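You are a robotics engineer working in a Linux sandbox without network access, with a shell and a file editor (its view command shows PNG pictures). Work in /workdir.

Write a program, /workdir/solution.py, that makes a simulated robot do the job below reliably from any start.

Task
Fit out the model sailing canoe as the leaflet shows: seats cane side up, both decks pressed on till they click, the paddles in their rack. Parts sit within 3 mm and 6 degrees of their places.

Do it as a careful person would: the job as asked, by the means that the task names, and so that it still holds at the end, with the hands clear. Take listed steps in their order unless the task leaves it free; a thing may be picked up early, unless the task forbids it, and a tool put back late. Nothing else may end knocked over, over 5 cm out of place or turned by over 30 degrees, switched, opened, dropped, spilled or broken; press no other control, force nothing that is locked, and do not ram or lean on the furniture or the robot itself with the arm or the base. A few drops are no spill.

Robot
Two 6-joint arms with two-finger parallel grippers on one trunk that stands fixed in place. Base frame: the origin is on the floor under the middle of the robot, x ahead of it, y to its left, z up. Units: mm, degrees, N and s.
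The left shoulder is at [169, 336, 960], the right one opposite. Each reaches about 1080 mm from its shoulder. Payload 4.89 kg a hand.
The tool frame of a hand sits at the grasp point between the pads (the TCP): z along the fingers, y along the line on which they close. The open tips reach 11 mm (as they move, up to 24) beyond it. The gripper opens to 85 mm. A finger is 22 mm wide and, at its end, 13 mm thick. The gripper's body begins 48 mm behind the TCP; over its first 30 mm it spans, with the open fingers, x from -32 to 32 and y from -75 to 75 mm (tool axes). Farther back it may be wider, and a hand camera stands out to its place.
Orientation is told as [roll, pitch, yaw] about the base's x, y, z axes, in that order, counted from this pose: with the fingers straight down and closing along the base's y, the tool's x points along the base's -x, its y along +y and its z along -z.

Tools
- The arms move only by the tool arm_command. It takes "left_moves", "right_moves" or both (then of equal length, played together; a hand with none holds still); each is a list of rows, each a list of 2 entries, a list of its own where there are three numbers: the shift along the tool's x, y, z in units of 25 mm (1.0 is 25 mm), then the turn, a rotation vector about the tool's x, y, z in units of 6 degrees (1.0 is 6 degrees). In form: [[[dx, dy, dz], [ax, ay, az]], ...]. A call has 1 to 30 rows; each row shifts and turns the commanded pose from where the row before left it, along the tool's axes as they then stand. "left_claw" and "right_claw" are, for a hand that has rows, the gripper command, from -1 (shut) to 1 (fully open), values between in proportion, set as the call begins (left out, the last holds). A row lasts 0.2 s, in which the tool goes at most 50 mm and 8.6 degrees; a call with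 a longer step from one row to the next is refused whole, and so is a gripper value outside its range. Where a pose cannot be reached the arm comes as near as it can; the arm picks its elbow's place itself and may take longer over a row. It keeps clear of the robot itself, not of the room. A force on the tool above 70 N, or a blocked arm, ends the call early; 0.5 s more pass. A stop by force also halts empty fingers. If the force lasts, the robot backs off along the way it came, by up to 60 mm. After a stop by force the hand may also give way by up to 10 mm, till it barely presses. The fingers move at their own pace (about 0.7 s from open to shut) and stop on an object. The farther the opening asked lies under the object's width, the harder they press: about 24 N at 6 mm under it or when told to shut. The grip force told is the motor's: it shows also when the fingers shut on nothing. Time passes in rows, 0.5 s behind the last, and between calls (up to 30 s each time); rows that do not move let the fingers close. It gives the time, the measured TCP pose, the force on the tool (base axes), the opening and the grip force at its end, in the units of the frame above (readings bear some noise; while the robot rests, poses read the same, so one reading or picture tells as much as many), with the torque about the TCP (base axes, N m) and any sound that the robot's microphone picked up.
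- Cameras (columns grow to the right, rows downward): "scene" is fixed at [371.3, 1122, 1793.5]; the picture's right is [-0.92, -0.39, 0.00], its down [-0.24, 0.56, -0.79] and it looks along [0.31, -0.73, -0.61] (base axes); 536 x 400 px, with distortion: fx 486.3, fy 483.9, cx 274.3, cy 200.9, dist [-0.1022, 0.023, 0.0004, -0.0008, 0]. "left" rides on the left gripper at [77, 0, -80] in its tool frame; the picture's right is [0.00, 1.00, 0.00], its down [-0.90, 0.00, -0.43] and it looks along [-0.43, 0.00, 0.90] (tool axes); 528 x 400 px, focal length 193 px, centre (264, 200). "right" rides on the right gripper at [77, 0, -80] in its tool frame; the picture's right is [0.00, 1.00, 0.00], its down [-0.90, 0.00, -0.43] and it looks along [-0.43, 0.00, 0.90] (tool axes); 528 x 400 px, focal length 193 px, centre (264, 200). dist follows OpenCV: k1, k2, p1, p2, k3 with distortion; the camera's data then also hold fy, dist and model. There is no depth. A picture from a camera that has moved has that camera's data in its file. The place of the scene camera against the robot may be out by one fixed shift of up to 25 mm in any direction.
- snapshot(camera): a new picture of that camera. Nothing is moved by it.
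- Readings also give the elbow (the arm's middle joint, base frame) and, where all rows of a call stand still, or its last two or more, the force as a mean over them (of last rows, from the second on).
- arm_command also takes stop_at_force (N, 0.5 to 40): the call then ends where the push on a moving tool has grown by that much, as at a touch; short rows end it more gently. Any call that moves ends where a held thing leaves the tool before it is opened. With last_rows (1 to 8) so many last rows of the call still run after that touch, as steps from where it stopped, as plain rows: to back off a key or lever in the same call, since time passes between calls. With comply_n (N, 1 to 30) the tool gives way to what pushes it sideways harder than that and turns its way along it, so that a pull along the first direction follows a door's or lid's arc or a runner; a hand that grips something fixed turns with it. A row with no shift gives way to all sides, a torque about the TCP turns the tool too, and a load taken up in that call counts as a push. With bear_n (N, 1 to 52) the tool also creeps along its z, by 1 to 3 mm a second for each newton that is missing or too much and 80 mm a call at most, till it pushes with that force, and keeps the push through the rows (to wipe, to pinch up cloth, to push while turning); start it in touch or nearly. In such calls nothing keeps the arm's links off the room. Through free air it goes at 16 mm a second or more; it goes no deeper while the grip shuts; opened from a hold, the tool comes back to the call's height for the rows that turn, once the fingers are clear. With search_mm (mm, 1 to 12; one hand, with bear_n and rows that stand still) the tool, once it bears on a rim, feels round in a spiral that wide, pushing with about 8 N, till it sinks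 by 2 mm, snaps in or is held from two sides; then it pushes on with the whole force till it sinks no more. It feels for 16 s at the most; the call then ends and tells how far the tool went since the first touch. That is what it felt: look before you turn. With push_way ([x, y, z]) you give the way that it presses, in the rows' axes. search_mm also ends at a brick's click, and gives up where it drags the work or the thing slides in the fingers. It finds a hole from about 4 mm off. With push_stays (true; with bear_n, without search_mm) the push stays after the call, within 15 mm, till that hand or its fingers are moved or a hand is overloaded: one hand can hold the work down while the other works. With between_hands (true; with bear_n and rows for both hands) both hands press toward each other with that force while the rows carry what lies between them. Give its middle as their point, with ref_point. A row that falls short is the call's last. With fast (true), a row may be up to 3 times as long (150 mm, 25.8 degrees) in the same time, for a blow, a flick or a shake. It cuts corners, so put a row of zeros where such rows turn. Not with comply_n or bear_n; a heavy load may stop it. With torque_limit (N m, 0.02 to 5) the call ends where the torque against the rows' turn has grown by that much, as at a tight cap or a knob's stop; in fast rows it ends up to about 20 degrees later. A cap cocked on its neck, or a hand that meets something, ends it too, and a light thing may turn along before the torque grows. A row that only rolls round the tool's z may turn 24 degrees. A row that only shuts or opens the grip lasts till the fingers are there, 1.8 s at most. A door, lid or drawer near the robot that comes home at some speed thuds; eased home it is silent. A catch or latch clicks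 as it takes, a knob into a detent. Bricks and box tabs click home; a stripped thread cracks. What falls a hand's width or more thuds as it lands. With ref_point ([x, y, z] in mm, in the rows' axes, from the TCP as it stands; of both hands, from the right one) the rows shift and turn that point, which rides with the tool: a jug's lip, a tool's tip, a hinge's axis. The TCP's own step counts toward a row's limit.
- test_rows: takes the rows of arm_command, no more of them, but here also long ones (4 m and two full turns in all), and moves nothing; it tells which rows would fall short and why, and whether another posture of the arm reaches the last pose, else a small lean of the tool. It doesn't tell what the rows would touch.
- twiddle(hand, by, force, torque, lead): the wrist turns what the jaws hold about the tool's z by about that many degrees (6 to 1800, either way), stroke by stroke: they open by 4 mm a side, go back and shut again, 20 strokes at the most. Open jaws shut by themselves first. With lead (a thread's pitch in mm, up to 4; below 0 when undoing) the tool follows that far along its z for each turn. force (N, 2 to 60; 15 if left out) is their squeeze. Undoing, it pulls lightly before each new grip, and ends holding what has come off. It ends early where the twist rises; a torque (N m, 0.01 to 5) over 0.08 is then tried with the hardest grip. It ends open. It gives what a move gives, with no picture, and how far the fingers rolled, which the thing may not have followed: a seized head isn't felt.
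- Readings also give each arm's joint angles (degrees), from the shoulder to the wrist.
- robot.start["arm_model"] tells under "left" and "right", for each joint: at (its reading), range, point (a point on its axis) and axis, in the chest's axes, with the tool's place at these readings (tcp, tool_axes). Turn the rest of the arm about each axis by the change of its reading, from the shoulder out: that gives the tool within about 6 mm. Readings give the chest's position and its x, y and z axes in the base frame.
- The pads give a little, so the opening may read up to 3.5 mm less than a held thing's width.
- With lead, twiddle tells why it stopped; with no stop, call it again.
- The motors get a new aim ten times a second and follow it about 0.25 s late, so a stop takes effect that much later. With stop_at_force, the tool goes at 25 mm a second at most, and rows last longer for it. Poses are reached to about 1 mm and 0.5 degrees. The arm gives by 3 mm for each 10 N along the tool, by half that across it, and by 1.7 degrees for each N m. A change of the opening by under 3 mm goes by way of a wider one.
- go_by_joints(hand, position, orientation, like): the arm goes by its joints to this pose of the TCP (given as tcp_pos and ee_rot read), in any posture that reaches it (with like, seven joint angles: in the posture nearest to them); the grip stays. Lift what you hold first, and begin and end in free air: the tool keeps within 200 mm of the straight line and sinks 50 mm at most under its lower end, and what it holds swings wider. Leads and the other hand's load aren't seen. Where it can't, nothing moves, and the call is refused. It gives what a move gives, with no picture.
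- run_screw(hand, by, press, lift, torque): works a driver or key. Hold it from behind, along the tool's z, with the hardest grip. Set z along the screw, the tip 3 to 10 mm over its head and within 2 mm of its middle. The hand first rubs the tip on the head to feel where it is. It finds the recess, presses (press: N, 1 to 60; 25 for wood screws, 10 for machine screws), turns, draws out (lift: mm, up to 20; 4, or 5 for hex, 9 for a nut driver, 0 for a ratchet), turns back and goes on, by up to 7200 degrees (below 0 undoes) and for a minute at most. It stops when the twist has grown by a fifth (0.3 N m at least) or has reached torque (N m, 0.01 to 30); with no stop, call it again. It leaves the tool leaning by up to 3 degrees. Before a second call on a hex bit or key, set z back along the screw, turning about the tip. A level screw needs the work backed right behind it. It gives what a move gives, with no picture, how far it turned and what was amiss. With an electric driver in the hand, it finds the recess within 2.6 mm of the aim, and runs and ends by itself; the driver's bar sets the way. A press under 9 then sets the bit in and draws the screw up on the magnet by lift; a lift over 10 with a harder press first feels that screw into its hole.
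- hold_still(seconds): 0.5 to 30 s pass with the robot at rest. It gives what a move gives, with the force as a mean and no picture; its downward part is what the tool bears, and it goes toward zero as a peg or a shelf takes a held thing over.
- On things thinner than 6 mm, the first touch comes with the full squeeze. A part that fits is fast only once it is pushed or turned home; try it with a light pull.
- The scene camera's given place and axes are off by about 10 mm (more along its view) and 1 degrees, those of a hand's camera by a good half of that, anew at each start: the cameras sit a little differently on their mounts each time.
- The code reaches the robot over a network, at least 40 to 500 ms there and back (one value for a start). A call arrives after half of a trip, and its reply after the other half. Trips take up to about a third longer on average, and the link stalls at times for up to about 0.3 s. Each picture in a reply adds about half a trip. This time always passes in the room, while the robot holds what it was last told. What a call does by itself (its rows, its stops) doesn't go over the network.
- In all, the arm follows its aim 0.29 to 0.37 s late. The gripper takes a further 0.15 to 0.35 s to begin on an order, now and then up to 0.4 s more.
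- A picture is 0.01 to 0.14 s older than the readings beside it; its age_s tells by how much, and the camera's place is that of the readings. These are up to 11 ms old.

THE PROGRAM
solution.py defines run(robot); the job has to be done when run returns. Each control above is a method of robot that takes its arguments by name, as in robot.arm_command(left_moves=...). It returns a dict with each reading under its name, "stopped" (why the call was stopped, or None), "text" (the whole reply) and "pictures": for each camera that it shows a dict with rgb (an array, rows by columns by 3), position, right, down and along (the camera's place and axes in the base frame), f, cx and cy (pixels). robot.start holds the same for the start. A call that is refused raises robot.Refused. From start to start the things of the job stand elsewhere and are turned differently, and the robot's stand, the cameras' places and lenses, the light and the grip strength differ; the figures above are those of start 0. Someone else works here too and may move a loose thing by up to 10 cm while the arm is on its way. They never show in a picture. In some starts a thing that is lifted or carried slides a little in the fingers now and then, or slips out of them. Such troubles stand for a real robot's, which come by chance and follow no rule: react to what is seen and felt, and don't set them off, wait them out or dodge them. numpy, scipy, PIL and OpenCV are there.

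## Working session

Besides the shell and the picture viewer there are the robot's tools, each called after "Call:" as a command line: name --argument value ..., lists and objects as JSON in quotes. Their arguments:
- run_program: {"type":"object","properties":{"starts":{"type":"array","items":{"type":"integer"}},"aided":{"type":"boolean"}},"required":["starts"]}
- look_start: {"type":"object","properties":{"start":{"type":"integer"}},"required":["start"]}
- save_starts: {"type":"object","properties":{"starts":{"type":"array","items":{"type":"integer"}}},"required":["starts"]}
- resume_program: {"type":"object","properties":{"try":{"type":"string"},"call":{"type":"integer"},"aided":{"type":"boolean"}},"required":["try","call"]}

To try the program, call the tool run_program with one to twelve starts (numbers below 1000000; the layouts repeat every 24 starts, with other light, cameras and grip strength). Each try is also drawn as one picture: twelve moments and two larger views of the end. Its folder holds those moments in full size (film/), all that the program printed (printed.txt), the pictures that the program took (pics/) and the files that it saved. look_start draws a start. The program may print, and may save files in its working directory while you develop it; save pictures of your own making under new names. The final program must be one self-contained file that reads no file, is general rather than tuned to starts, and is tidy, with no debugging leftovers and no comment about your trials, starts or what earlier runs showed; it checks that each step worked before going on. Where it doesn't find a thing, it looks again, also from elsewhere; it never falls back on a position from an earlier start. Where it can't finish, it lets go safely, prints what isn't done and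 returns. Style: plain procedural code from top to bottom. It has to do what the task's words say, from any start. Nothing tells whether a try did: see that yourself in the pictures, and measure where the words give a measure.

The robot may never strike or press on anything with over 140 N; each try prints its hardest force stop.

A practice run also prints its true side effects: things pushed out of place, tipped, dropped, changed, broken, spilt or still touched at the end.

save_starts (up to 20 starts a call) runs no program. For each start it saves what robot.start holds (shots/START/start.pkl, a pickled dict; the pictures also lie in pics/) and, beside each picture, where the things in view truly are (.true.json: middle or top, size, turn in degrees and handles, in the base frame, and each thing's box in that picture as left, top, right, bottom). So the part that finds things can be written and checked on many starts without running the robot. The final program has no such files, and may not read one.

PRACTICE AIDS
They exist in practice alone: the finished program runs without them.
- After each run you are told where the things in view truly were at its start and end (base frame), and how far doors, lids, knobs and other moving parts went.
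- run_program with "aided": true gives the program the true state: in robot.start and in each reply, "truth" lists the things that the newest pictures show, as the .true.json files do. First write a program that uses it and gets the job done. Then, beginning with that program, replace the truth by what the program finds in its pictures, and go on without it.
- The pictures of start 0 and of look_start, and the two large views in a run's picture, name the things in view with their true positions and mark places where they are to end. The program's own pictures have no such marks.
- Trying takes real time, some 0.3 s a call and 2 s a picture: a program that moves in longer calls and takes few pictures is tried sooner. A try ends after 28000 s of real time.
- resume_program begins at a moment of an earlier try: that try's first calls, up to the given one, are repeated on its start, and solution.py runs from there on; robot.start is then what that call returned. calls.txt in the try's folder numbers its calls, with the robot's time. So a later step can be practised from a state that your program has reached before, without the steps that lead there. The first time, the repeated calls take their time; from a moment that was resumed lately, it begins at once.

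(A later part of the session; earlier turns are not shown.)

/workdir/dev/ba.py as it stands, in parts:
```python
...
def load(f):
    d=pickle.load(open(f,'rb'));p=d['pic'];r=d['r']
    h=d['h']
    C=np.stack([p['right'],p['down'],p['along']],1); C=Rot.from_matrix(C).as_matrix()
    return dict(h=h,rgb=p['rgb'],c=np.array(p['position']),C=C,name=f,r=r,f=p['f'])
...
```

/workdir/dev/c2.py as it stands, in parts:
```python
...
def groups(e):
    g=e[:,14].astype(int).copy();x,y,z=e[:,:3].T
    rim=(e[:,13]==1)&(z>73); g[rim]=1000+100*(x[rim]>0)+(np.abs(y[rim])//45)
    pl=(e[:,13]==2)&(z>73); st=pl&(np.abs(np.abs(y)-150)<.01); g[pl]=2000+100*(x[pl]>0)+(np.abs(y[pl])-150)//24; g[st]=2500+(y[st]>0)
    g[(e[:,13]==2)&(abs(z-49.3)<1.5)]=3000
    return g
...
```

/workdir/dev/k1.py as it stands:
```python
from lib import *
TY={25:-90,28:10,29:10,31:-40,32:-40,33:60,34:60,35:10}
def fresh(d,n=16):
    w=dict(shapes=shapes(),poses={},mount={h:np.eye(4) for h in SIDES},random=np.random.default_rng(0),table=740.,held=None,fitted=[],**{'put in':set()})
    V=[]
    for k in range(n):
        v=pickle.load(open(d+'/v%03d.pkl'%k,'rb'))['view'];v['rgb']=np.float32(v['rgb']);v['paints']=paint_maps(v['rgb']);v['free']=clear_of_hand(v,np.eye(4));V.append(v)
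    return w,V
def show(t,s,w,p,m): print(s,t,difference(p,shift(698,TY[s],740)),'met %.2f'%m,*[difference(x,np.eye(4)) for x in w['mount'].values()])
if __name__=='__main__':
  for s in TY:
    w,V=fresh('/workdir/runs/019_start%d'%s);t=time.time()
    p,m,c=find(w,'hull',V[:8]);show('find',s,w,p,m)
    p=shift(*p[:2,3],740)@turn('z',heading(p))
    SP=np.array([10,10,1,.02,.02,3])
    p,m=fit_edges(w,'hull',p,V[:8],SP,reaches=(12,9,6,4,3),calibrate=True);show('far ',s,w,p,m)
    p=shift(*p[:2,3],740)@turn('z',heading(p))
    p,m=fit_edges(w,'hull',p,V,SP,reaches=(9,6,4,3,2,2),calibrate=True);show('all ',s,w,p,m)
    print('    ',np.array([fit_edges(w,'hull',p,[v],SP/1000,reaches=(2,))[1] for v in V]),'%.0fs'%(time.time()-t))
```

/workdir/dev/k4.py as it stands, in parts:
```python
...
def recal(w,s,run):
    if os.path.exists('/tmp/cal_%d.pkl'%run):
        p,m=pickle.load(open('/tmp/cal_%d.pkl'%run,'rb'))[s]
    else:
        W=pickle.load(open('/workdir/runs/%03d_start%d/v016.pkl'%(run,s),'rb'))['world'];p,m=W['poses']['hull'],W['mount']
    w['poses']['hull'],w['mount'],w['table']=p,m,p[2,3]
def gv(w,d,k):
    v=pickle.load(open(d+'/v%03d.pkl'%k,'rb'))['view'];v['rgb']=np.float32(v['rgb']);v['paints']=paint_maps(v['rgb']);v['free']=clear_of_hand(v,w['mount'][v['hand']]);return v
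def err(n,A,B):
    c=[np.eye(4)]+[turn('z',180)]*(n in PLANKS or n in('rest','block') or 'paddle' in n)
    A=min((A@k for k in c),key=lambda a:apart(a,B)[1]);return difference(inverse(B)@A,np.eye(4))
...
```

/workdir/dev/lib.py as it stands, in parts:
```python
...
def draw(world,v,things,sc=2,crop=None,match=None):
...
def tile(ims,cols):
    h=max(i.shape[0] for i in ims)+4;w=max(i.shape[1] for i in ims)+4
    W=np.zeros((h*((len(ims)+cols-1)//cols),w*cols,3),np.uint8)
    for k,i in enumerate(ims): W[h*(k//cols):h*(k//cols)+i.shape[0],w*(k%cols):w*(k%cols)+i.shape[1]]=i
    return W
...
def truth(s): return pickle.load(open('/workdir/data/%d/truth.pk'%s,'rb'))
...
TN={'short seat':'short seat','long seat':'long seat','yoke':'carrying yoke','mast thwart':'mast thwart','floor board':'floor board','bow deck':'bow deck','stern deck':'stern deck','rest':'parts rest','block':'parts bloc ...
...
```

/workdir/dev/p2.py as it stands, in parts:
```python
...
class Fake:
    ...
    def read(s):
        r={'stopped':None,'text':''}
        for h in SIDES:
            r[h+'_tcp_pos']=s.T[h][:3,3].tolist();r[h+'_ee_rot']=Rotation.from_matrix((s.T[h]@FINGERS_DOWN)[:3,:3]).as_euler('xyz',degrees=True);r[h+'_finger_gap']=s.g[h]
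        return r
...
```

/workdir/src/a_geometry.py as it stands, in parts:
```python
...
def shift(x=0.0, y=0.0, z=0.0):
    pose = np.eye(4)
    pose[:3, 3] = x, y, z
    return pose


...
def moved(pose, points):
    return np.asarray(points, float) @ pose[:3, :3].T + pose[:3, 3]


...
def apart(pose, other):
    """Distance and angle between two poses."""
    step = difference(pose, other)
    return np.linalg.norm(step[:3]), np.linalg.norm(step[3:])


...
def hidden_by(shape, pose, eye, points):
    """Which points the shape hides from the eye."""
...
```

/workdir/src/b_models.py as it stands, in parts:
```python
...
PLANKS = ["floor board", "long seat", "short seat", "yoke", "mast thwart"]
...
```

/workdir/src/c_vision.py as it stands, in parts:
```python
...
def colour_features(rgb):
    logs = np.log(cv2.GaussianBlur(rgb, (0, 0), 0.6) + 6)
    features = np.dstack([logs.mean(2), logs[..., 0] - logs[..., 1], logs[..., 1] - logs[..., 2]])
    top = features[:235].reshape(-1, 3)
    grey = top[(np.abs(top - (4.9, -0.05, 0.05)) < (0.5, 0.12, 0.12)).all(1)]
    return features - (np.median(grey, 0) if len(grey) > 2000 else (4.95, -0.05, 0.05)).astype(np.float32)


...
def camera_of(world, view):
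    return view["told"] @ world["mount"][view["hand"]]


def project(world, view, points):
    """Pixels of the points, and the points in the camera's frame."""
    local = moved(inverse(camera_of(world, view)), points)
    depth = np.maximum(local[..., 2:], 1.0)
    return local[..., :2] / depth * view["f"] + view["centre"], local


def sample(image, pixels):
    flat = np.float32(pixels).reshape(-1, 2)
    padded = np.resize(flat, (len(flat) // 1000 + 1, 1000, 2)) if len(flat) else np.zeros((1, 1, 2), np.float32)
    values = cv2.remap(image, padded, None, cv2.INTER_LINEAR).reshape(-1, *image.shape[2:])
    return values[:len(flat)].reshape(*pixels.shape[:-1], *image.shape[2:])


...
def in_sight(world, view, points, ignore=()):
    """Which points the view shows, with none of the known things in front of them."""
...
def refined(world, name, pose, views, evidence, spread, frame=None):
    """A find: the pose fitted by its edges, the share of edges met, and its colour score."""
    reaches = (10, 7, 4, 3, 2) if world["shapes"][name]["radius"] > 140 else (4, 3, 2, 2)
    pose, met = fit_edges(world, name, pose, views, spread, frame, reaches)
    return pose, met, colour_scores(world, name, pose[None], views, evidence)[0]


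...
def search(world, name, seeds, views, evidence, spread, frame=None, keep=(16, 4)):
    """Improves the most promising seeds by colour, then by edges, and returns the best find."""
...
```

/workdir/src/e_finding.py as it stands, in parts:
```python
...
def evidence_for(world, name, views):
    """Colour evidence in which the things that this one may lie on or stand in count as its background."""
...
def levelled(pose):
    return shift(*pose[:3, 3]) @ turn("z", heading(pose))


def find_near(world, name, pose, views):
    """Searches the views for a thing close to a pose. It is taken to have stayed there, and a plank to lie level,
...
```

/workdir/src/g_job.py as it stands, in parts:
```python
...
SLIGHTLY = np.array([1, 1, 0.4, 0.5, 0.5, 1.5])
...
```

```bash
cd /workdir/dev; export OMP_NUM_THREADS=1 OPENBLAS_NUM_THREADS=1; python3 - <<'E'
from lib import *
PP=pickle.load(open('poses.pkl','rb'))
for s in range(24):
    T=truth(s);o=[]
    for n in PLANKS:
        t=T.get(TN[n])
        if not t: o.append(n+' ?');continue
        p=PP[s][n];r=np.degrees(np.arcsin(p[2,:2]))
        if t['tilt'] or abs(r).max()>1: o.append('%s tilt %d z %d %s pp %s z %.0f'%(n,t['tilt'],t['centre'][2],t['foot_top_z'],r.round(0),p[2,3]))
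    print(s,*o,sep=' | ')
E
```

```text
0 | short seat tilt 21 z 748 [740.0, 757.0] pp [-1. 23.] z 749 | yoke tilt 0 z 760 [756.0, 764.0] pp [-1. -3.] z 761
1 | yoke tilt 0 z 760 [756.0, 764.0] pp [-1. -2.] z 759 | mast thwart tilt 0 z 744 [740.0, 748.0] pp [ 2. -1.] z 744
2 | short seat tilt 0 z 744 [740.0, 748.0] pp [-0. -1.] z 744 | yoke tilt 0 z 760 [756.0, 764.0] pp [-1. -0.] z 760 | mast thwart tilt 0 z 753 [749.0, 757.0] pp [-0.  2.] z 753
3 | long seat tilt 0 z 760 [756.0, 764.0] pp [-1. -1.] z 760 | short seat tilt 0 z 753 [749.0, 757.0] pp [-1.  0.] z 753 | yoke tilt 0 z 760 [756.0, 764.0] pp [-1. -4.] z 760 | mast thwart tilt 0 z 744 [740.0, 748.0] pp [-0.  1.] z 744
4 | yoke tilt 0 z 760 [756.0, 764.0] pp [-1. -2.] z 760
5 | short seat tilt 6 z 747 [740.0, 754.0] pp [ 4. -3.] z 747 | yoke tilt 0 z 760 [756.0, 764.0] pp [-1. -4.] z 760 | mast thwart tilt 0 z 744 [740.0, 748.0] pp [ 0. -3.] z 744
6 | floor board tilt 0 z 744 [740.0, 749.0] pp [ 0. -1.] z 745 | short seat tilt 9 z 748 [740.0, 755.0] pp [5. 9.] z 747 | yoke tilt 0 z 760 [756.0, 764.0] pp [-1. -3.] z 760
7 | short seat tilt 0 z 744 [740.0, 748.0] pp [0. 1.] z 745 | yoke tilt 0 z 760 [756.0, 764.0] pp [-1. -3.] z 760 | mast thwart tilt 17 z 753 [740.0, 766.0] pp [16. -6.] z 753
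8 | short seat tilt 6 z 748 [740.0, 755.0] pp [6. 2.] z 747 | yoke tilt 0 z 760 [756.0, 764.0] pp [-1. -3.] z 759 | mast thwart tilt 0 z 744 [740.0, 748.0] pp [-1.  1.] z 744
9 | short seat tilt 24 z 757 [740.0, 774.0] pp [-23.  13.] z 760 | yoke tilt 0 z 760 [756.0, 764.0] pp [-0. -2.] z 760
10 | short seat tilt 0 z 744 [740.0, 748.0] pp [ 1. -1.] z 743 | yoke tilt 0 z 760 [756.0, 764.0] pp [-1. -2.] z 760 | mast thwart tilt 0 z 744 [740.0, 748.0] pp [-1. -0.] z 744
11 | short seat tilt 22 z 755 [739.0, 771.0] pp [-10.  14.] z 757 | yoke tilt 0 z 760 [756.0, 764.0] pp [-1. -4.] z 760 | mast thwart tilt 0 z 744 [740.0, 748.0] pp [-1.  3.] z 745
12 | long seat tilt 0 z 760 [756.0, 764.0] pp [-0.  2.] z 761 | mast thwart tilt 0 z 744 [740.0, 748.0] pp [2. 2.] z 744
13 | long seat tilt 0 z 760 [756.0, 764.0] pp [-1. -1.] z 760 | short seat tilt 15 z 747 [740.0, 754.0] pp [ -1. -17.] z 748 | yoke tilt 0 z 760 [756.0, 764.0] pp [-1. -2.] z 760 | mast thwart tilt 0 z 744 [740.0, 748.0] pp [ 1. -2.] z 744
14 | yoke tilt 0 z 760 [756.0, 764.0] pp [-1. -3.] z 760 | mast thwart tilt 38 z 755 [746.0, 765.0] pp [ 0. 40.] z 754
15 | short seat tilt 16 z 758 [746.0, 771.0] pp [-12.  11.] z 759 | yoke tilt 0 z 760 [756.0, 764.0] pp [-1. -2.] z 760 | mast thwart tilt 0 z 744 [740.0, 748.0] pp [-0.  1.] z 745
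16 | short seat tilt 0 z 744 [740.0, 748.0] pp [1. 1.] z 744 | yoke tilt 0 z 760 [756.0, 764.0] pp [-1. -2.] z 760
17 | short seat tilt 0 z 744 [740.0, 748.0] pp [1. 1.] z 744 | yoke tilt 0 z 760 [756.0, 764.0] pp [-1. -3.] z 760 | mast thwart tilt 0 z 744 [740.0, 748.0] pp [ 1. -1.] z 744
18 | yoke tilt 0 z 760 [756.0, 764.0] pp [-1. -3.] z 760 | mast thwart tilt 28 z 755 [740.0, 769.0] pp [-14.  26.] z 754
19 | short seat tilt 29 z 757 [739.0, 775.0] pp [18.  5.] z 759 | yoke tilt 0 z 760 [756.0, 764.0] pp [-1. -2.] z 760 | mast thwart tilt 0 z 744 [740.0, 748.0] pp [-1. -2.] z 744
20 | yoke tilt 0 z 760 [756.0, 764.0] pp [-1. -3.] z 759 | mast thwart tilt 0 z 744 [740.0, 748.0] pp [-1.  5.] z 744
21 | short seat tilt 0 z 744 [740.0, 748.0] pp [ 1. -1.] z 743 | yoke tilt 0 z 760 [756.0, 764.0] pp [-1. -4.] z 760 | mast thwart tilt 0 z 744 [740.0, 748.0] pp [-1.  0.] z 744
22 | yoke tilt 0 z 760 [756.0, 764.0] pp [-1. -3.] z 760 | mast thwart tilt 6 z 747 [740.0, 755.0] pp [ 6. -5.] z 748
23 | yoke tilt 0 z 760 [756.0, 764.0] pp [-1. -3.] z 760 | mast thwart tilt 0 z 744 [740.0, 748.0] pp [ 0. -3.] z 745
```

```bash
cd /workdir/dev; export OMP_NUM_THREADS=1 OPENBLAS_NUM_THREADS=1; grep -n "near long seat" ../runs/019_start29/log.txt | tail -2 | cut -c1-150; grep -n "near short seat" ../runs/019_start31/log.txt | head -3 | cut -c1-150; grep -n "near short seat" ../runs/019_start34/log.txt | head -4 | cut -c1-170; cat > k5.py <<'E'
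import sys;sys.argv=['',19]
from k4 import *
ims=[]
for s,n,ks in ((29,'long seat',(54,55,56)),(31,'short seat',(24,25,26))):
    d='/workdir/runs/019_start%d'%s;w,_=fresh(d,0);recal(w,s,19);P=PP[s%24]
    w['poses'].update({k:P[k] for k in('rest','block',n)})
    C=[gv(w,d,k) for k in ks];r=find_near(w,n,P[n],C[:2]);ev=evidence_for(w,n,C[:2])
    l=refined(w,n,levelled(P[n]),C[:2],ev,[2,2,3,.2,.2,3]);print(r[1:],l[1:],err(n,l[0],P[n]))
    for v in C:
        ims+=[draw(w,v,{n:p},4,(100,*project(w,v,P[n][:3,3])[0])) for p in (r[0],l[0])]
cv2.imwrite('/tmp/a.png',tile(ims,4))
E
python3 k5.py
```

```text
160:[ 798 1206 p108] near long seat [ 756.2 -759.2  759.9] hd 91 tilt 1 moved 3.2/0.9 met 0.51 col 0.59 [106, 107]
164:[ 818 1226 p111] near long seat [ 755.2 -756.7  757. ] hd 91 tilt 1 moved 4.2/0.7 met 0.50 col 0.57 [109, 110]
8:[  90  233 p16] near short seat [843.7 404.1 746.1] hd 33 tilt 0 moved 0.2/3.3 met 0.70 col 0.94 [0, 1, 2, 3]
29:[ 215  429 p26] near short seat [843.9 403.2 744.3] hd -147 tilt 12 moved 2.0/179.7 met 0.71 col 0.95 [24, 25]
37:[ 280  510 p30] near short seat [866.9 145.3 768.4] hd -132 tilt 0 moved 7.9/24.4 met 0.66 col 0.76 [28, 29]
8:[  82  224 p16] near short seat [682.7 374.4 744.9] hd -70 tilt 0 moved 0.2/0.8 met 0.76 col 0.84 [0, 1, 2, 3]
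27:[ 201  434 p26] near short seat [680.9 375.5 788. ] hd -68 tilt 0 moved 43.2/1.6 met 0.12 col -0.30 [24, 25]
37:[ 234  489 p34] near short seat [678.2 374.7 791.7] hd -86 tilt 0 moved 47.0/16.7 met 0.09 col -0.27 [26, 27, 28, 29]
42:[ 234  498 p34] near short seat [722.3 299.1 745.6] hd -70 tilt 0 moved 0.5/6.8 met 0.75 col 0.78 [26, 27, 28, 29]
(np.float64(0.8145808927167821), np.float64(0.8891610825886261)) (np.float64(0.7348948723586628), np.float64(0.8541594445993508)) [ 0.41  0.36  1.2  -0.42 -0.7  -0.28]
(np.float64(0.6693461173519335), np.float64(0.9138265021747125)) (np.float64(0.6744313331376273), np.float64(0.91399634235267)) [ 0.33 -0.51 -1.21 -1.16  0.27 -0.27]
```

View /tmp/a.png

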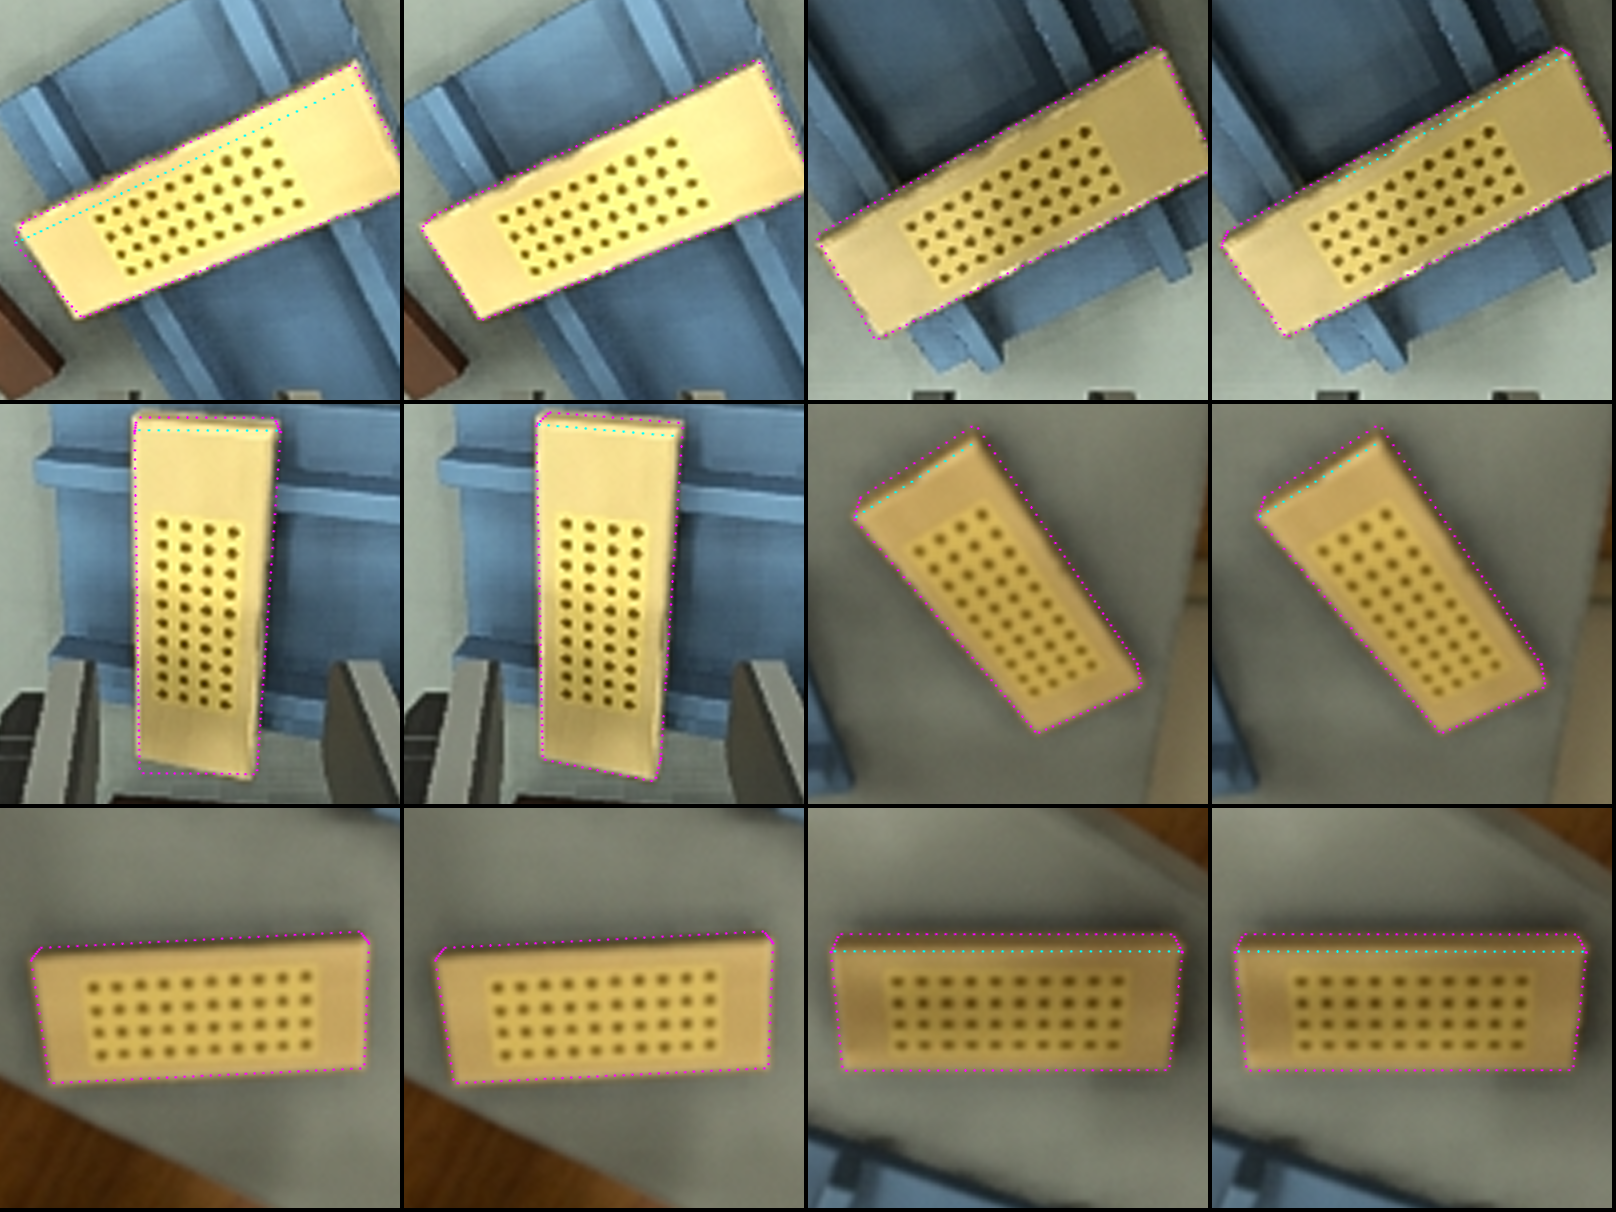

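```bash
cd /workdir/dev; export OMP_NUM_THREADS=1 OPENBLAS_NUM_THREADS=1; cat > k6.py <<'E'
from k4 import *
def one(s):
    d='/workdir/runs/%03d_start%d'%(run,s);w,V=fresh(d,0);recal(w,s,run);P=dict(PP[s%24]);o=[];R=np.random.default_rng(s)
    done=set();L=open(d+'/log.txt').read().split('\n')
    for i,l in enumerate(L):
        m=re.search(r'p(\d+)\] near ([a-z ]+) \[.*\[(\d+), (\d+)\]$',l)
        if m and m[2] not in done:
            n=m[2];done.add(n);k=int(m[4]);W=pickle.load(open(d+'/v%03d.pkl'%k,'rb'))['world']
            if apart(W['poses'][n],P[n])[0]>25: continue
            w['poses']={**W['poses'],'hull':w['poses']['hull']};w['fitted']=W['fitted']
            C=[gv(w,d,int(m[3])),gv(w,d,k)];r=find_near(w,n,w['poses'][n],C);T=r[0];w['poses'][n]=T
            if r[1]<.4: continue
            neg=[]
            for t in range(5):
                a=R.uniform(0,6.3);q=find_near(w,n,shift(*R.uniform(25,90)*np.array([np.cos(a),np.sin(a)]))@T,C)
                if apart(q[0],T)[0]>5: neg.append('%.2f/%.2f'%q[1:])
            t='%d %-11s true %.2f/%.2f neg %s'%(s,n,*r[1:],' '.join(neg))
            if os.path.exists(d+'/v%03d.pkl'%(k+2)):
                H=pickle.load(open(d+'/v%03d.pkl'%(k+2),'rb'))['world']['held']
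                if H and H['name']==n:
                    v=gv(w,d,k+1);e=evidence_for(w,n,[v])
                    t+=' | hover '+' '.join('%.2f/%.2f'%refined(w,n,T@shift(*x),[v],e,SLIGHTLY)[1:] for x in ((0,0),(8,0),(-15,0),(0,8)))
            o.append(t)
    return '\n'.join(o)
with Pool(2) as p:
    for r in p.imap(one,[25,31,33,34,29]): print(r)
E
time python3 k6.py 19
```

```text
25 floor board true 0.75/0.93 neg 0.55/0.69 0.56/0.72 0.27/0.29 | hover 0.84/0.86 0.69/0.78 0.65/0.63 0.49/0.29
25 short seat  true 0.79/0.90 neg 0.13/-0.16 0.20/-0.04 0.42/0.02 0.33/-0.30 0.33/0.08 | hover 0.83/0.94 0.68/0.71 0.62/0.49 0.46/0.44
25 yoke        true 0.79/0.77 neg 0.37/0.30 0.73/0.46 0.48/0.43 0.16/-0.22 | hover 0.82/0.91 0.62/0.72 0.62/0.72 0.19/-0.08
25 long seat   true 0.83/0.83 neg 0.13/-0.24 0.15/-0.08 0.26/-0.05 0.29/0.31 | hover 0.89/0.90 0.73/0.72 0.59/0.68 0.45/0.42
25 mast thwart true 0.86/0.87 neg 0.23/-0.18 0.11/-0.30 | hover 0.84/0.82 0.59/0.69 0.51/0.59 0.29/0.36
25 bow deck    true 0.75/0.76 neg 0.14/-0.16 0.10/-0.08 0.13/-0.34 | hover 0.62/0.54 0.38/0.34 0.17/-0.20 0.32/0.22
25 stern deck  true 0.82/0.78 neg 0.11/-0.10 0.12/-0.08 0.15/-0.07 | hover 0.83/0.70 0.30/0.34 0.23/0.04 0.41/0.37
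25 aft paddle  true 0.62/0.21 neg 0.28/0.07 0.19/-0.04 0.26/0.02 0.24/0.02 0.21/-0.01
25 fore paddle true 0.65/0.22 neg 0.38/0.05 0.10/-0.30 0.17/-0.28
31 floor board true 0.69/0.90 neg  | hover 0.81/0.89 0.65/0.81 0.63/0.66 0.50/0.33
31 short seat  true 0.67/0.90 neg 0.08/-0.20 0.30/0.44 0.31/0.09 0.39/0.45 | hover 0.92/0.58 0.68/0.37 0.59/0.20 0.47/0.21
31 yoke        true 0.68/0.76 neg 0.32/0.25 0.20/0.07 0.29/0.43
31 long seat   true 0.83/0.90 neg 0.11/-0.12 0.26/0.42 0.27/0.25 0.15/-0.10 0.53/0.75 | hover 0.74/0.85 0.67/0.72 0.64/0.57 0.37/0.34
31 mast thwart true 0.76/0.84 neg 0.17/-0.17 0.13/-0.30 0.15/-0.13 | hover 0.82/0.77 0.53/0.66 0.55/0.51 0.24/0.35
31 bow deck    true 0.66/0.68 neg  | hover 0.72/0.64 0.30/0.24 0.25/-0.04 0.43/0.18
31 stern deck  true 0.83/0.73 neg 0.09/-0.30 0.11/-0.10 | hover 0.83/0.61 0.31/0.28 0.18/-0.03 0.39/0.37
31 aft paddle  true 0.63/0.20 neg 0.48/0.32 0.28/0.22 0.31/0.19 0.32/-0.04 0.10/0.03
33 floor board true 0.72/0.85 neg 0.28/-0.00 0.40/0.31 0.49/0.63 | hover 0.82/0.89 0.69/0.79 0.65/0.68 0.50/0.31
33 short seat  true 0.86/0.92 neg 0.54/0.79 0.49/0.76 0.49/0.56 | hover 0.78/0.87 0.63/0.69 0.49/0.45 0.44/0.39
33 yoke        true 0.77/0.84 neg 0.43/0.13 0.19/-0.18 | hover 0.88/0.90 0.69/0.71 0.70/0.72 0.25/-0.07
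33 long seat   true 0.84/0.86 neg 0.14/-0.09 0.31/0.04 0.15/-0.06 0.15/-0.21 | hover 0.88/0.83 0.65/0.70 0.56/0.58 0.45/0.28
33 mast thwart true 0.83/0.86 neg 0.16/-0.15 0.21/0.11 0.10/-0.30 0.14/-0.08 0.51/0.57 | hover 0.84/0.83 0.62/0.67 0.52/0.52 0.27/0.36
33 bow deck    true 0.80/0.77 neg 0.11/-0.30 0.09/-0.31 | hover 0.76/0.77 0.42/0.48 0.25/0.04 0.44/0.33
33 stern deck  true 0.85/0.75 neg 0.24/0.39 0.20/-0.15 0.12/-0.06 0.26/0.41 | hover 0.85/0.69 0.37/0.37 0.22/0.00 0.44/0.41
33 aft paddle  true 0.71/0.37 neg 0.53/0.62 0.09/-0.27 0.08/-0.27 0.39/0.06 0.74/0.60 | hover 0.67/0.40 0.33/0.12 0.25/-0.38 0.42/0.53
33 fore paddle true 0.58/0.26 neg 0.20/-0.31 0.38/0.28 0.29/0.22 0.13/-0.30 0.24/-0.20
33 mast        true 0.89/0.50 neg 0.25/0.11 0.22/-0.03 0.28/0.04 0.22/-0.02 0.28/0.22 | hover 0.90/0.70 0.51/0.10 0.26/0.12 0.66/0.07
34 floor board true 0.73/0.94 neg 0.42/0.50 0.32/0.07 0.24/0.15 0.17/-0.00 0.20/0.24 | hover 0.82/0.92 0.73/0.84 0.68/0.66 0.49/0.32
34 yoke        true 0.72/0.82 neg 0.41/0.22 0.66/0.50 0.54/0.38 0.17/-0.30 | hover 0.82/0.89 0.63/0.69 0.67/0.70 0.24/-0.01
34 long seat   true 0.81/0.89 neg 0.33/0.08 0.20/-0.04 | hover 0.86/0.83 0.71/0.71 0.59/0.64 0.48/0.34
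29 floor board true 0.86/0.92 neg 0.61/0.65 0.69/0.73 0.67/0.68 0.68/0.74 | hover 0.85/0.93 0.72/0.82 0.67/0.75 0.53/0.30
29 short seat  true 0.80/0.82 neg 0.14/-0.31 0.25/-0.14 0.17/-0.30 0.15/-0.07 | hover 0.88/0.75 0.67/0.55 0.54/0.46 0.55/0.41
29 yoke        true 0.84/0.81 neg 0.62/0.51 0.61/0.50 0.44/0.17 0.29/-0.12 | hover 0.81/0.92 0.71/0.69 0.68/0.73 0.27/0.05
29 long seat   true 0.76/0.85 neg 0.42/0.11 0.35/0.07 0.26/-0.14 0.55/0.45 | hover 0.80/0.77 0.68/0.70 0.61/0.67 0.52/0.26
real	1m0.188s
user	1m56.218s
sys	0m0.511s
```

```bash
cd /workdir/dev; export OMP_NUM_THREADS=1 OPENBLAS_NUM_THREADS=1; grep -h "near .* paddle.*\[[0-9]*, [0-9]*\]$" ../runs/019_start{25,31,33}/log.txt | cut -c1-130; cat > k7.py <<'E'
import sys;sys.argv=['',19]
from k4 import *
ims=[]
for s,n,ks in ((25,'aft paddle',None),(31,'aft paddle',None),(33,'fore paddle',None)):
    d='/workdir/runs/019_start%d'%s;w,_=fresh(d,0);recal(w,s,19)
    ks=[re.search(r'\[(\d+), (\d+)\]$',l).groups() for l in open(d+'/log.txt') if re.search(r'near %s.*\[(\d+), (\d+)\]$'%n,l)][0];ks=list(map(int,ks))
    W=pickle.load(open(d+'/v%03d.pkl'%ks[1],'rb'))['world'];w['poses']={**W['poses'],'hull':w['poses']['hull']};w['fitted']=W['fitted']
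    C=[gv(w,d,k) for k in ks];r=find_near(w,n,w['poses'][n],C);ev=evidence_for(w,n,C)
    for v,e in zip(C,ev):
        c=(130,*project(w,v,moved(r[0],[0,0,75]))[0]);ims.append(draw(w,v,{n:r[0]},3,c))
        ims.append(draw(w,{**v,'rgb':np.dstack([e[0][6]+128.]*3)},{},3,c))
        f=w['shapes'][n]['few faces'];P=moved(r[0],f[:,:3]);ok=~hidden_by(w['shapes'][n],r[0],camera_of(w,v)[:3,3],P)&in_sight(w,v,P,[n])
        print(s,np.percentile(sample(colour_features(v['rgb']),project(w,v,P[ok])[0]),(15,50,85),axis=0).T.round(2).tolist())
cv2.imwrite('/tmp/a.png',tile(ims,4))
E
python3 k7.py
```

```text
[1188 1746 p147] near aft paddle [ 925.6 -357.8  745.9] hd 4 tilt 2 moved 0.8/1.0 met 0.56 col 0.20 [145, 146]
[1326 1898 p166] near fore paddle [ 923.5 -316.9  745.5] hd 5 tilt 3 moved 0.6/1.1 met 0.60 col 0.24 [164, 165]
[ 917 1270 p94] near aft paddle [ 889.3 -366.3  746. ] hd 1 tilt 2 moved 1.2/0.8 met 0.62 col 0.16 [92, 93]
[ 529  868 p74] near aft paddle [ 874.  -224.5  746.1] hd 6 tilt 2 moved 0.9/0.6 met 0.71 col 0.36 [72, 73]
[ 620  996 p82] near fore paddle [ 870.6 -184.5  746.3] hd 6 tilt 3 moved 0.4/1.2 met 0.59 col 0.25 [80, 81]
25 [[-0.57, -0.35, -0.24], [0.08, 0.22, 0.33], [-0.09, 0.1, 0.48]]
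25 [[-0.61, -0.4, -0.11], [0.07, 0.21, 0.28], [-0.07, 0.11, 0.25]]
31 [[-0.51, -0.33, -0.19], [0.08, 0.22, 0.34], [-0.1, 0.11, 0.48]]
31 [[-0.59, -0.4, -0.11], [0.05, 0.19, 0.26], [-0.09, 0.08, 0.21]]
33 [[-0.74, -0.53, -0.23], [0.13, 0.27, 0.32], [0.03, 0.22, 0.45]]
33 [[-0.51, -0.36, -0.21], [0.05, 0.19, 0.27], [-0.1, 0.04, 0.19]]
```

View /tmp/a.png

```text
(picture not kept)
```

```bash
cd /workdir; ls -la src; grep -n "def " src/e_finding.py; sed -n '/^def calibrate/,/^def survey/p' src/e_finding.py; ls /tmp/cal_19.pkl; cat dev/p2.py
```

```text
total 100
drwxr-xr-x  2 agent agent  4096 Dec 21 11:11 .
drwxr-xr-x 10 agent agent  4096 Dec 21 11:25 ..
-rw-r--r--  1 agent agent  7874 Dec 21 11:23 a_geometry.py
-rw-r--r--  1 agent agent  8651 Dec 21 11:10 b_models.py
-rw-r--r--  1 agent agent 16885 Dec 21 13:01 c_vision.py
-rw-r--r--  1 agent agent 12714 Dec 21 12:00 d_arms.py
-rw-r--r--  1 agent agent 13759 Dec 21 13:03 e_finding.py
-rw-r--r--  1 agent agent  7853 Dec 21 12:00 f_planning.py
-rw-r--r--  1 agent agent  8223 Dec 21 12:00 g_job.py
13:def look(world, hand):
26:def overview(world, yaw=0):
32:def cheapest(options, further_cost):
44:def viewpoint(world, name, views):
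63:    def hindrance(choice):
74:def close_views(world, name, count=2):
83:def spread_of(name):
87:def convincing(found):
91:def evidence_for(world, name, views):
101:def over_hull(world, name):
106:def levelled(pose):
110:def find_near(world, name, pose, views):
128:def find(world, name, views):
138:def find_tall_parts(world, views):
149:def socket_darkness(world, name, views):
160:def tell_decks_apart(world, views):
168:def find_things(world, views):
189:def calibrate(world, hull, views):
213:def move_hull(world, hull):
219:def find_hull(world, views):
234:def survey(world):
244:def goals_of(world, name):
249:def in_place(world, name, pose):
256:def find_seated(world, name, views):
263:def locate(world, name):
def calibrate(world, hull, views):
    """Learns, by close looks at the hull from all sides, how the cameras really sit. Returns whether that worked."""
    hull = world["poses"]["hull"] = fit_edges(world, "hull", hull, views, HULL_SPREAD, reaches=(12, 9, 6, 4, 3), calibrate=True)[0]
    close = [look(world, hand) for hand, side in reversed(SIDES.items())
             for y, z, lean, yaw in ((120, 150, 0, 80), (100, 165, -25, 0), (130, 165, -20, -85), (110, 150, 0, -175))
             if travel(world, hand, poses_of([hull[0, 3] - 15, hull[1, 3] + y * side, world["table"] + z, 0, lean, yaw * side])[0])]
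    # Pictures from one side can't tell a shift of the hull from one of the cameras; those from the other sides can.
    steps = box(range(-24, 25, 2), range(-24, 25, 2), [0])
    on_mount = {view["hand"]: steps @ camera_of(world, view)[:3, :3] for view in views}
    scores = np.zeros(len(steps))
    for view, evidence in zip(close, evidence_for(world, "hull", close)):
        poses = np.tile(hull, (len(steps), 1, 1))
        poses[:, :3, 3] += steps - on_mount[view["hand"]] @ camera_of(world, view)[:3, :3].T
        scores += colour_scores(world, "hull", poses, [view], [evidence])
    for hand in on_mount:
        world["mount"][hand] = world["mount"][hand] @ shift(*on_mount[hand][scores.argmax()])
    hull, met = fit_edges(world, "hull", shift(*steps[scores.argmax()]) @ hull, views + close, HULL_SPREAD, calibrate=True)
    if met < 0.65:
        world["poses"], world["mount"] = {}, {hand: np.eye(4) for hand in SIDES}
        return False
    world["poses"]["hull"], world["table"] = hull, hull[2, 3]
    return True


def move_hull(world, hull):
    """Notes a new pose of the hull, and takes along what is fitted in it."""
    poses = world["poses"]
    poses.update({name: hull @ inverse(poses["hull"]) @ poses[name] for name in world["fitted"]}, hull=hull)


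def find_hull(world, views):
    """Finds the hull, unless it still is where it was. Returns whether it is found."""
    poses, bare = world["poses"], {**world, "poses": {}}
    if "hull" in poses and fit_edges(world, "hull", poses["hull"], views, HULL_SPREAD / 100, reaches=(2,))[1] > 0.7:
        return True
    hull, met, colour = find(bare, "hull", views)
    if met < 0.25 or colour < 0.2:
        return False
    hull = shift(*hull[:2, 3], world["table"]) @ turn("z", heading(hull))
    if "hull" not in poses:
        return calibrate(world, hull, views)
    move_hull(world, fit_edges(bare, "hull", hull, views, SLID_ON_TABLE)[0])
    return True


def survey(world):
/tmp/cal_19.pkl
from lib import *
import lib
from multiprocessing import Pool
shapes();PP=pickle.load(open('poses.pkl','rb'))
class Fake:
    def __init__(s,st):
        s.T={h:rpyT(st[h+'_tcp_pos'],st[h+'_ee_rot']) for h in SIDES};s.g={h:85. for h in SIDES};s.rows=0;s.calls=0
    def read(s):
        r={'stopped':None,'text':''}
        for h in SIDES:
            r[h+'_tcp_pos']=s.T[h][:3,3].tolist();r[h+'_ee_rot']=Rotation.from_matrix((s.T[h]@FINGERS_DOWN)[:3,:3]).as_euler('xyz',degrees=True);r[h+'_finger_gap']=s.g[h]
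        return r
    def arm_command(s,**k):
        s.calls+=1
        for h in SIDES:
            for d,a in k.get(h+'_moves',[]):
                assert np.linalg.norm(d)<=2 and np.linalg.norm(a)*6<=8.6,(d,a)
                s.T[h]=s.T[h]@shift(*np.array(d)*25)@spin(np.array(a)*6);s.rows+=1
            if h+'_claw' in k: s.g[h]=(k[h+'_claw']+1)*42.5
        return s.read()
def one(s):
    w=calworld(s);w['poses']=dict(PP[s]);w.update(chest=np.array([0,0,960.]),held=None,fitted=[]);o=[];t=time.time()
    R=w['robot']=Fake(pickle.load(open('/workdir/shots/%d/start.pkl'%s,'rb')));w['reading']=R.read();w['commanded']=R.T.copy()
    lib.look=lambda w,h:dict(hand=h,told=tool_of(w,h)@CAMERA)
    if len(lib.overview(w))<8:o.append('**overview')
    def views(n):
        if len(lib.close_views(w,n))<2:o.append('**views '+n)
    def move(n,p,depth):
        h=p['hand'];T=w['poses'][n]@p['grip']
        if not travel(w,h,rising(T,HOVER),p['opening']): o.append('**to '+n)
        R.T[h]=rising(T,HOVER);R.g[h]=p['width'];w['commanded']=R.T.copy();w['reading']=R.read();w['held']=dict(name=n,hand=h,pose=inverse(p['grip']))
        if not travel(w,h,shift(z=depth)@p['goal']@p['grip']): o.append('**carry '+n)
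        w['held']=None;w['poses'][n]=p['goal'];R.T[h]=rising(p['goal']@p['grip'],HOVER);R.g[h]=min(p['width']+8,p['opening']);w['commanded']=R.T.copy();w['reading']=R.read()
    for n in PLACES:
        for k in range(3):
            views(n);m=lying_on(w,n) or n
            p=plan_fitting(w,n,w['poses'][n]) if m==n else None
            if p:
                move(n,p,PLACES[n][2]+22);w['fitted'].append(n)
                if p['cost']>4:o.append('%s %.1f'%(n,p['cost']))
                break
            t0=time.time();p=plan_shifting(w,m)
            if not p: o.append('**noshift '+m);break
            o.append('shift %s %.1f w%.0f (%.0fs)'%(m,p['cost'],p['width'],time.time()-t0));move(m,p,HOVER)
        w['poses'][n]=goals_of(w,n)[0];views(n)
    views('hull')
    return '%d %.0fs rows %d calls %d '%(s,time.time()-t,R.rows,R.calls)+' | '.join(o)
with Pool(2) as p:
    for r in p.imap(one,map(int,sys.argv[1:])): print(r,flush=True)
```

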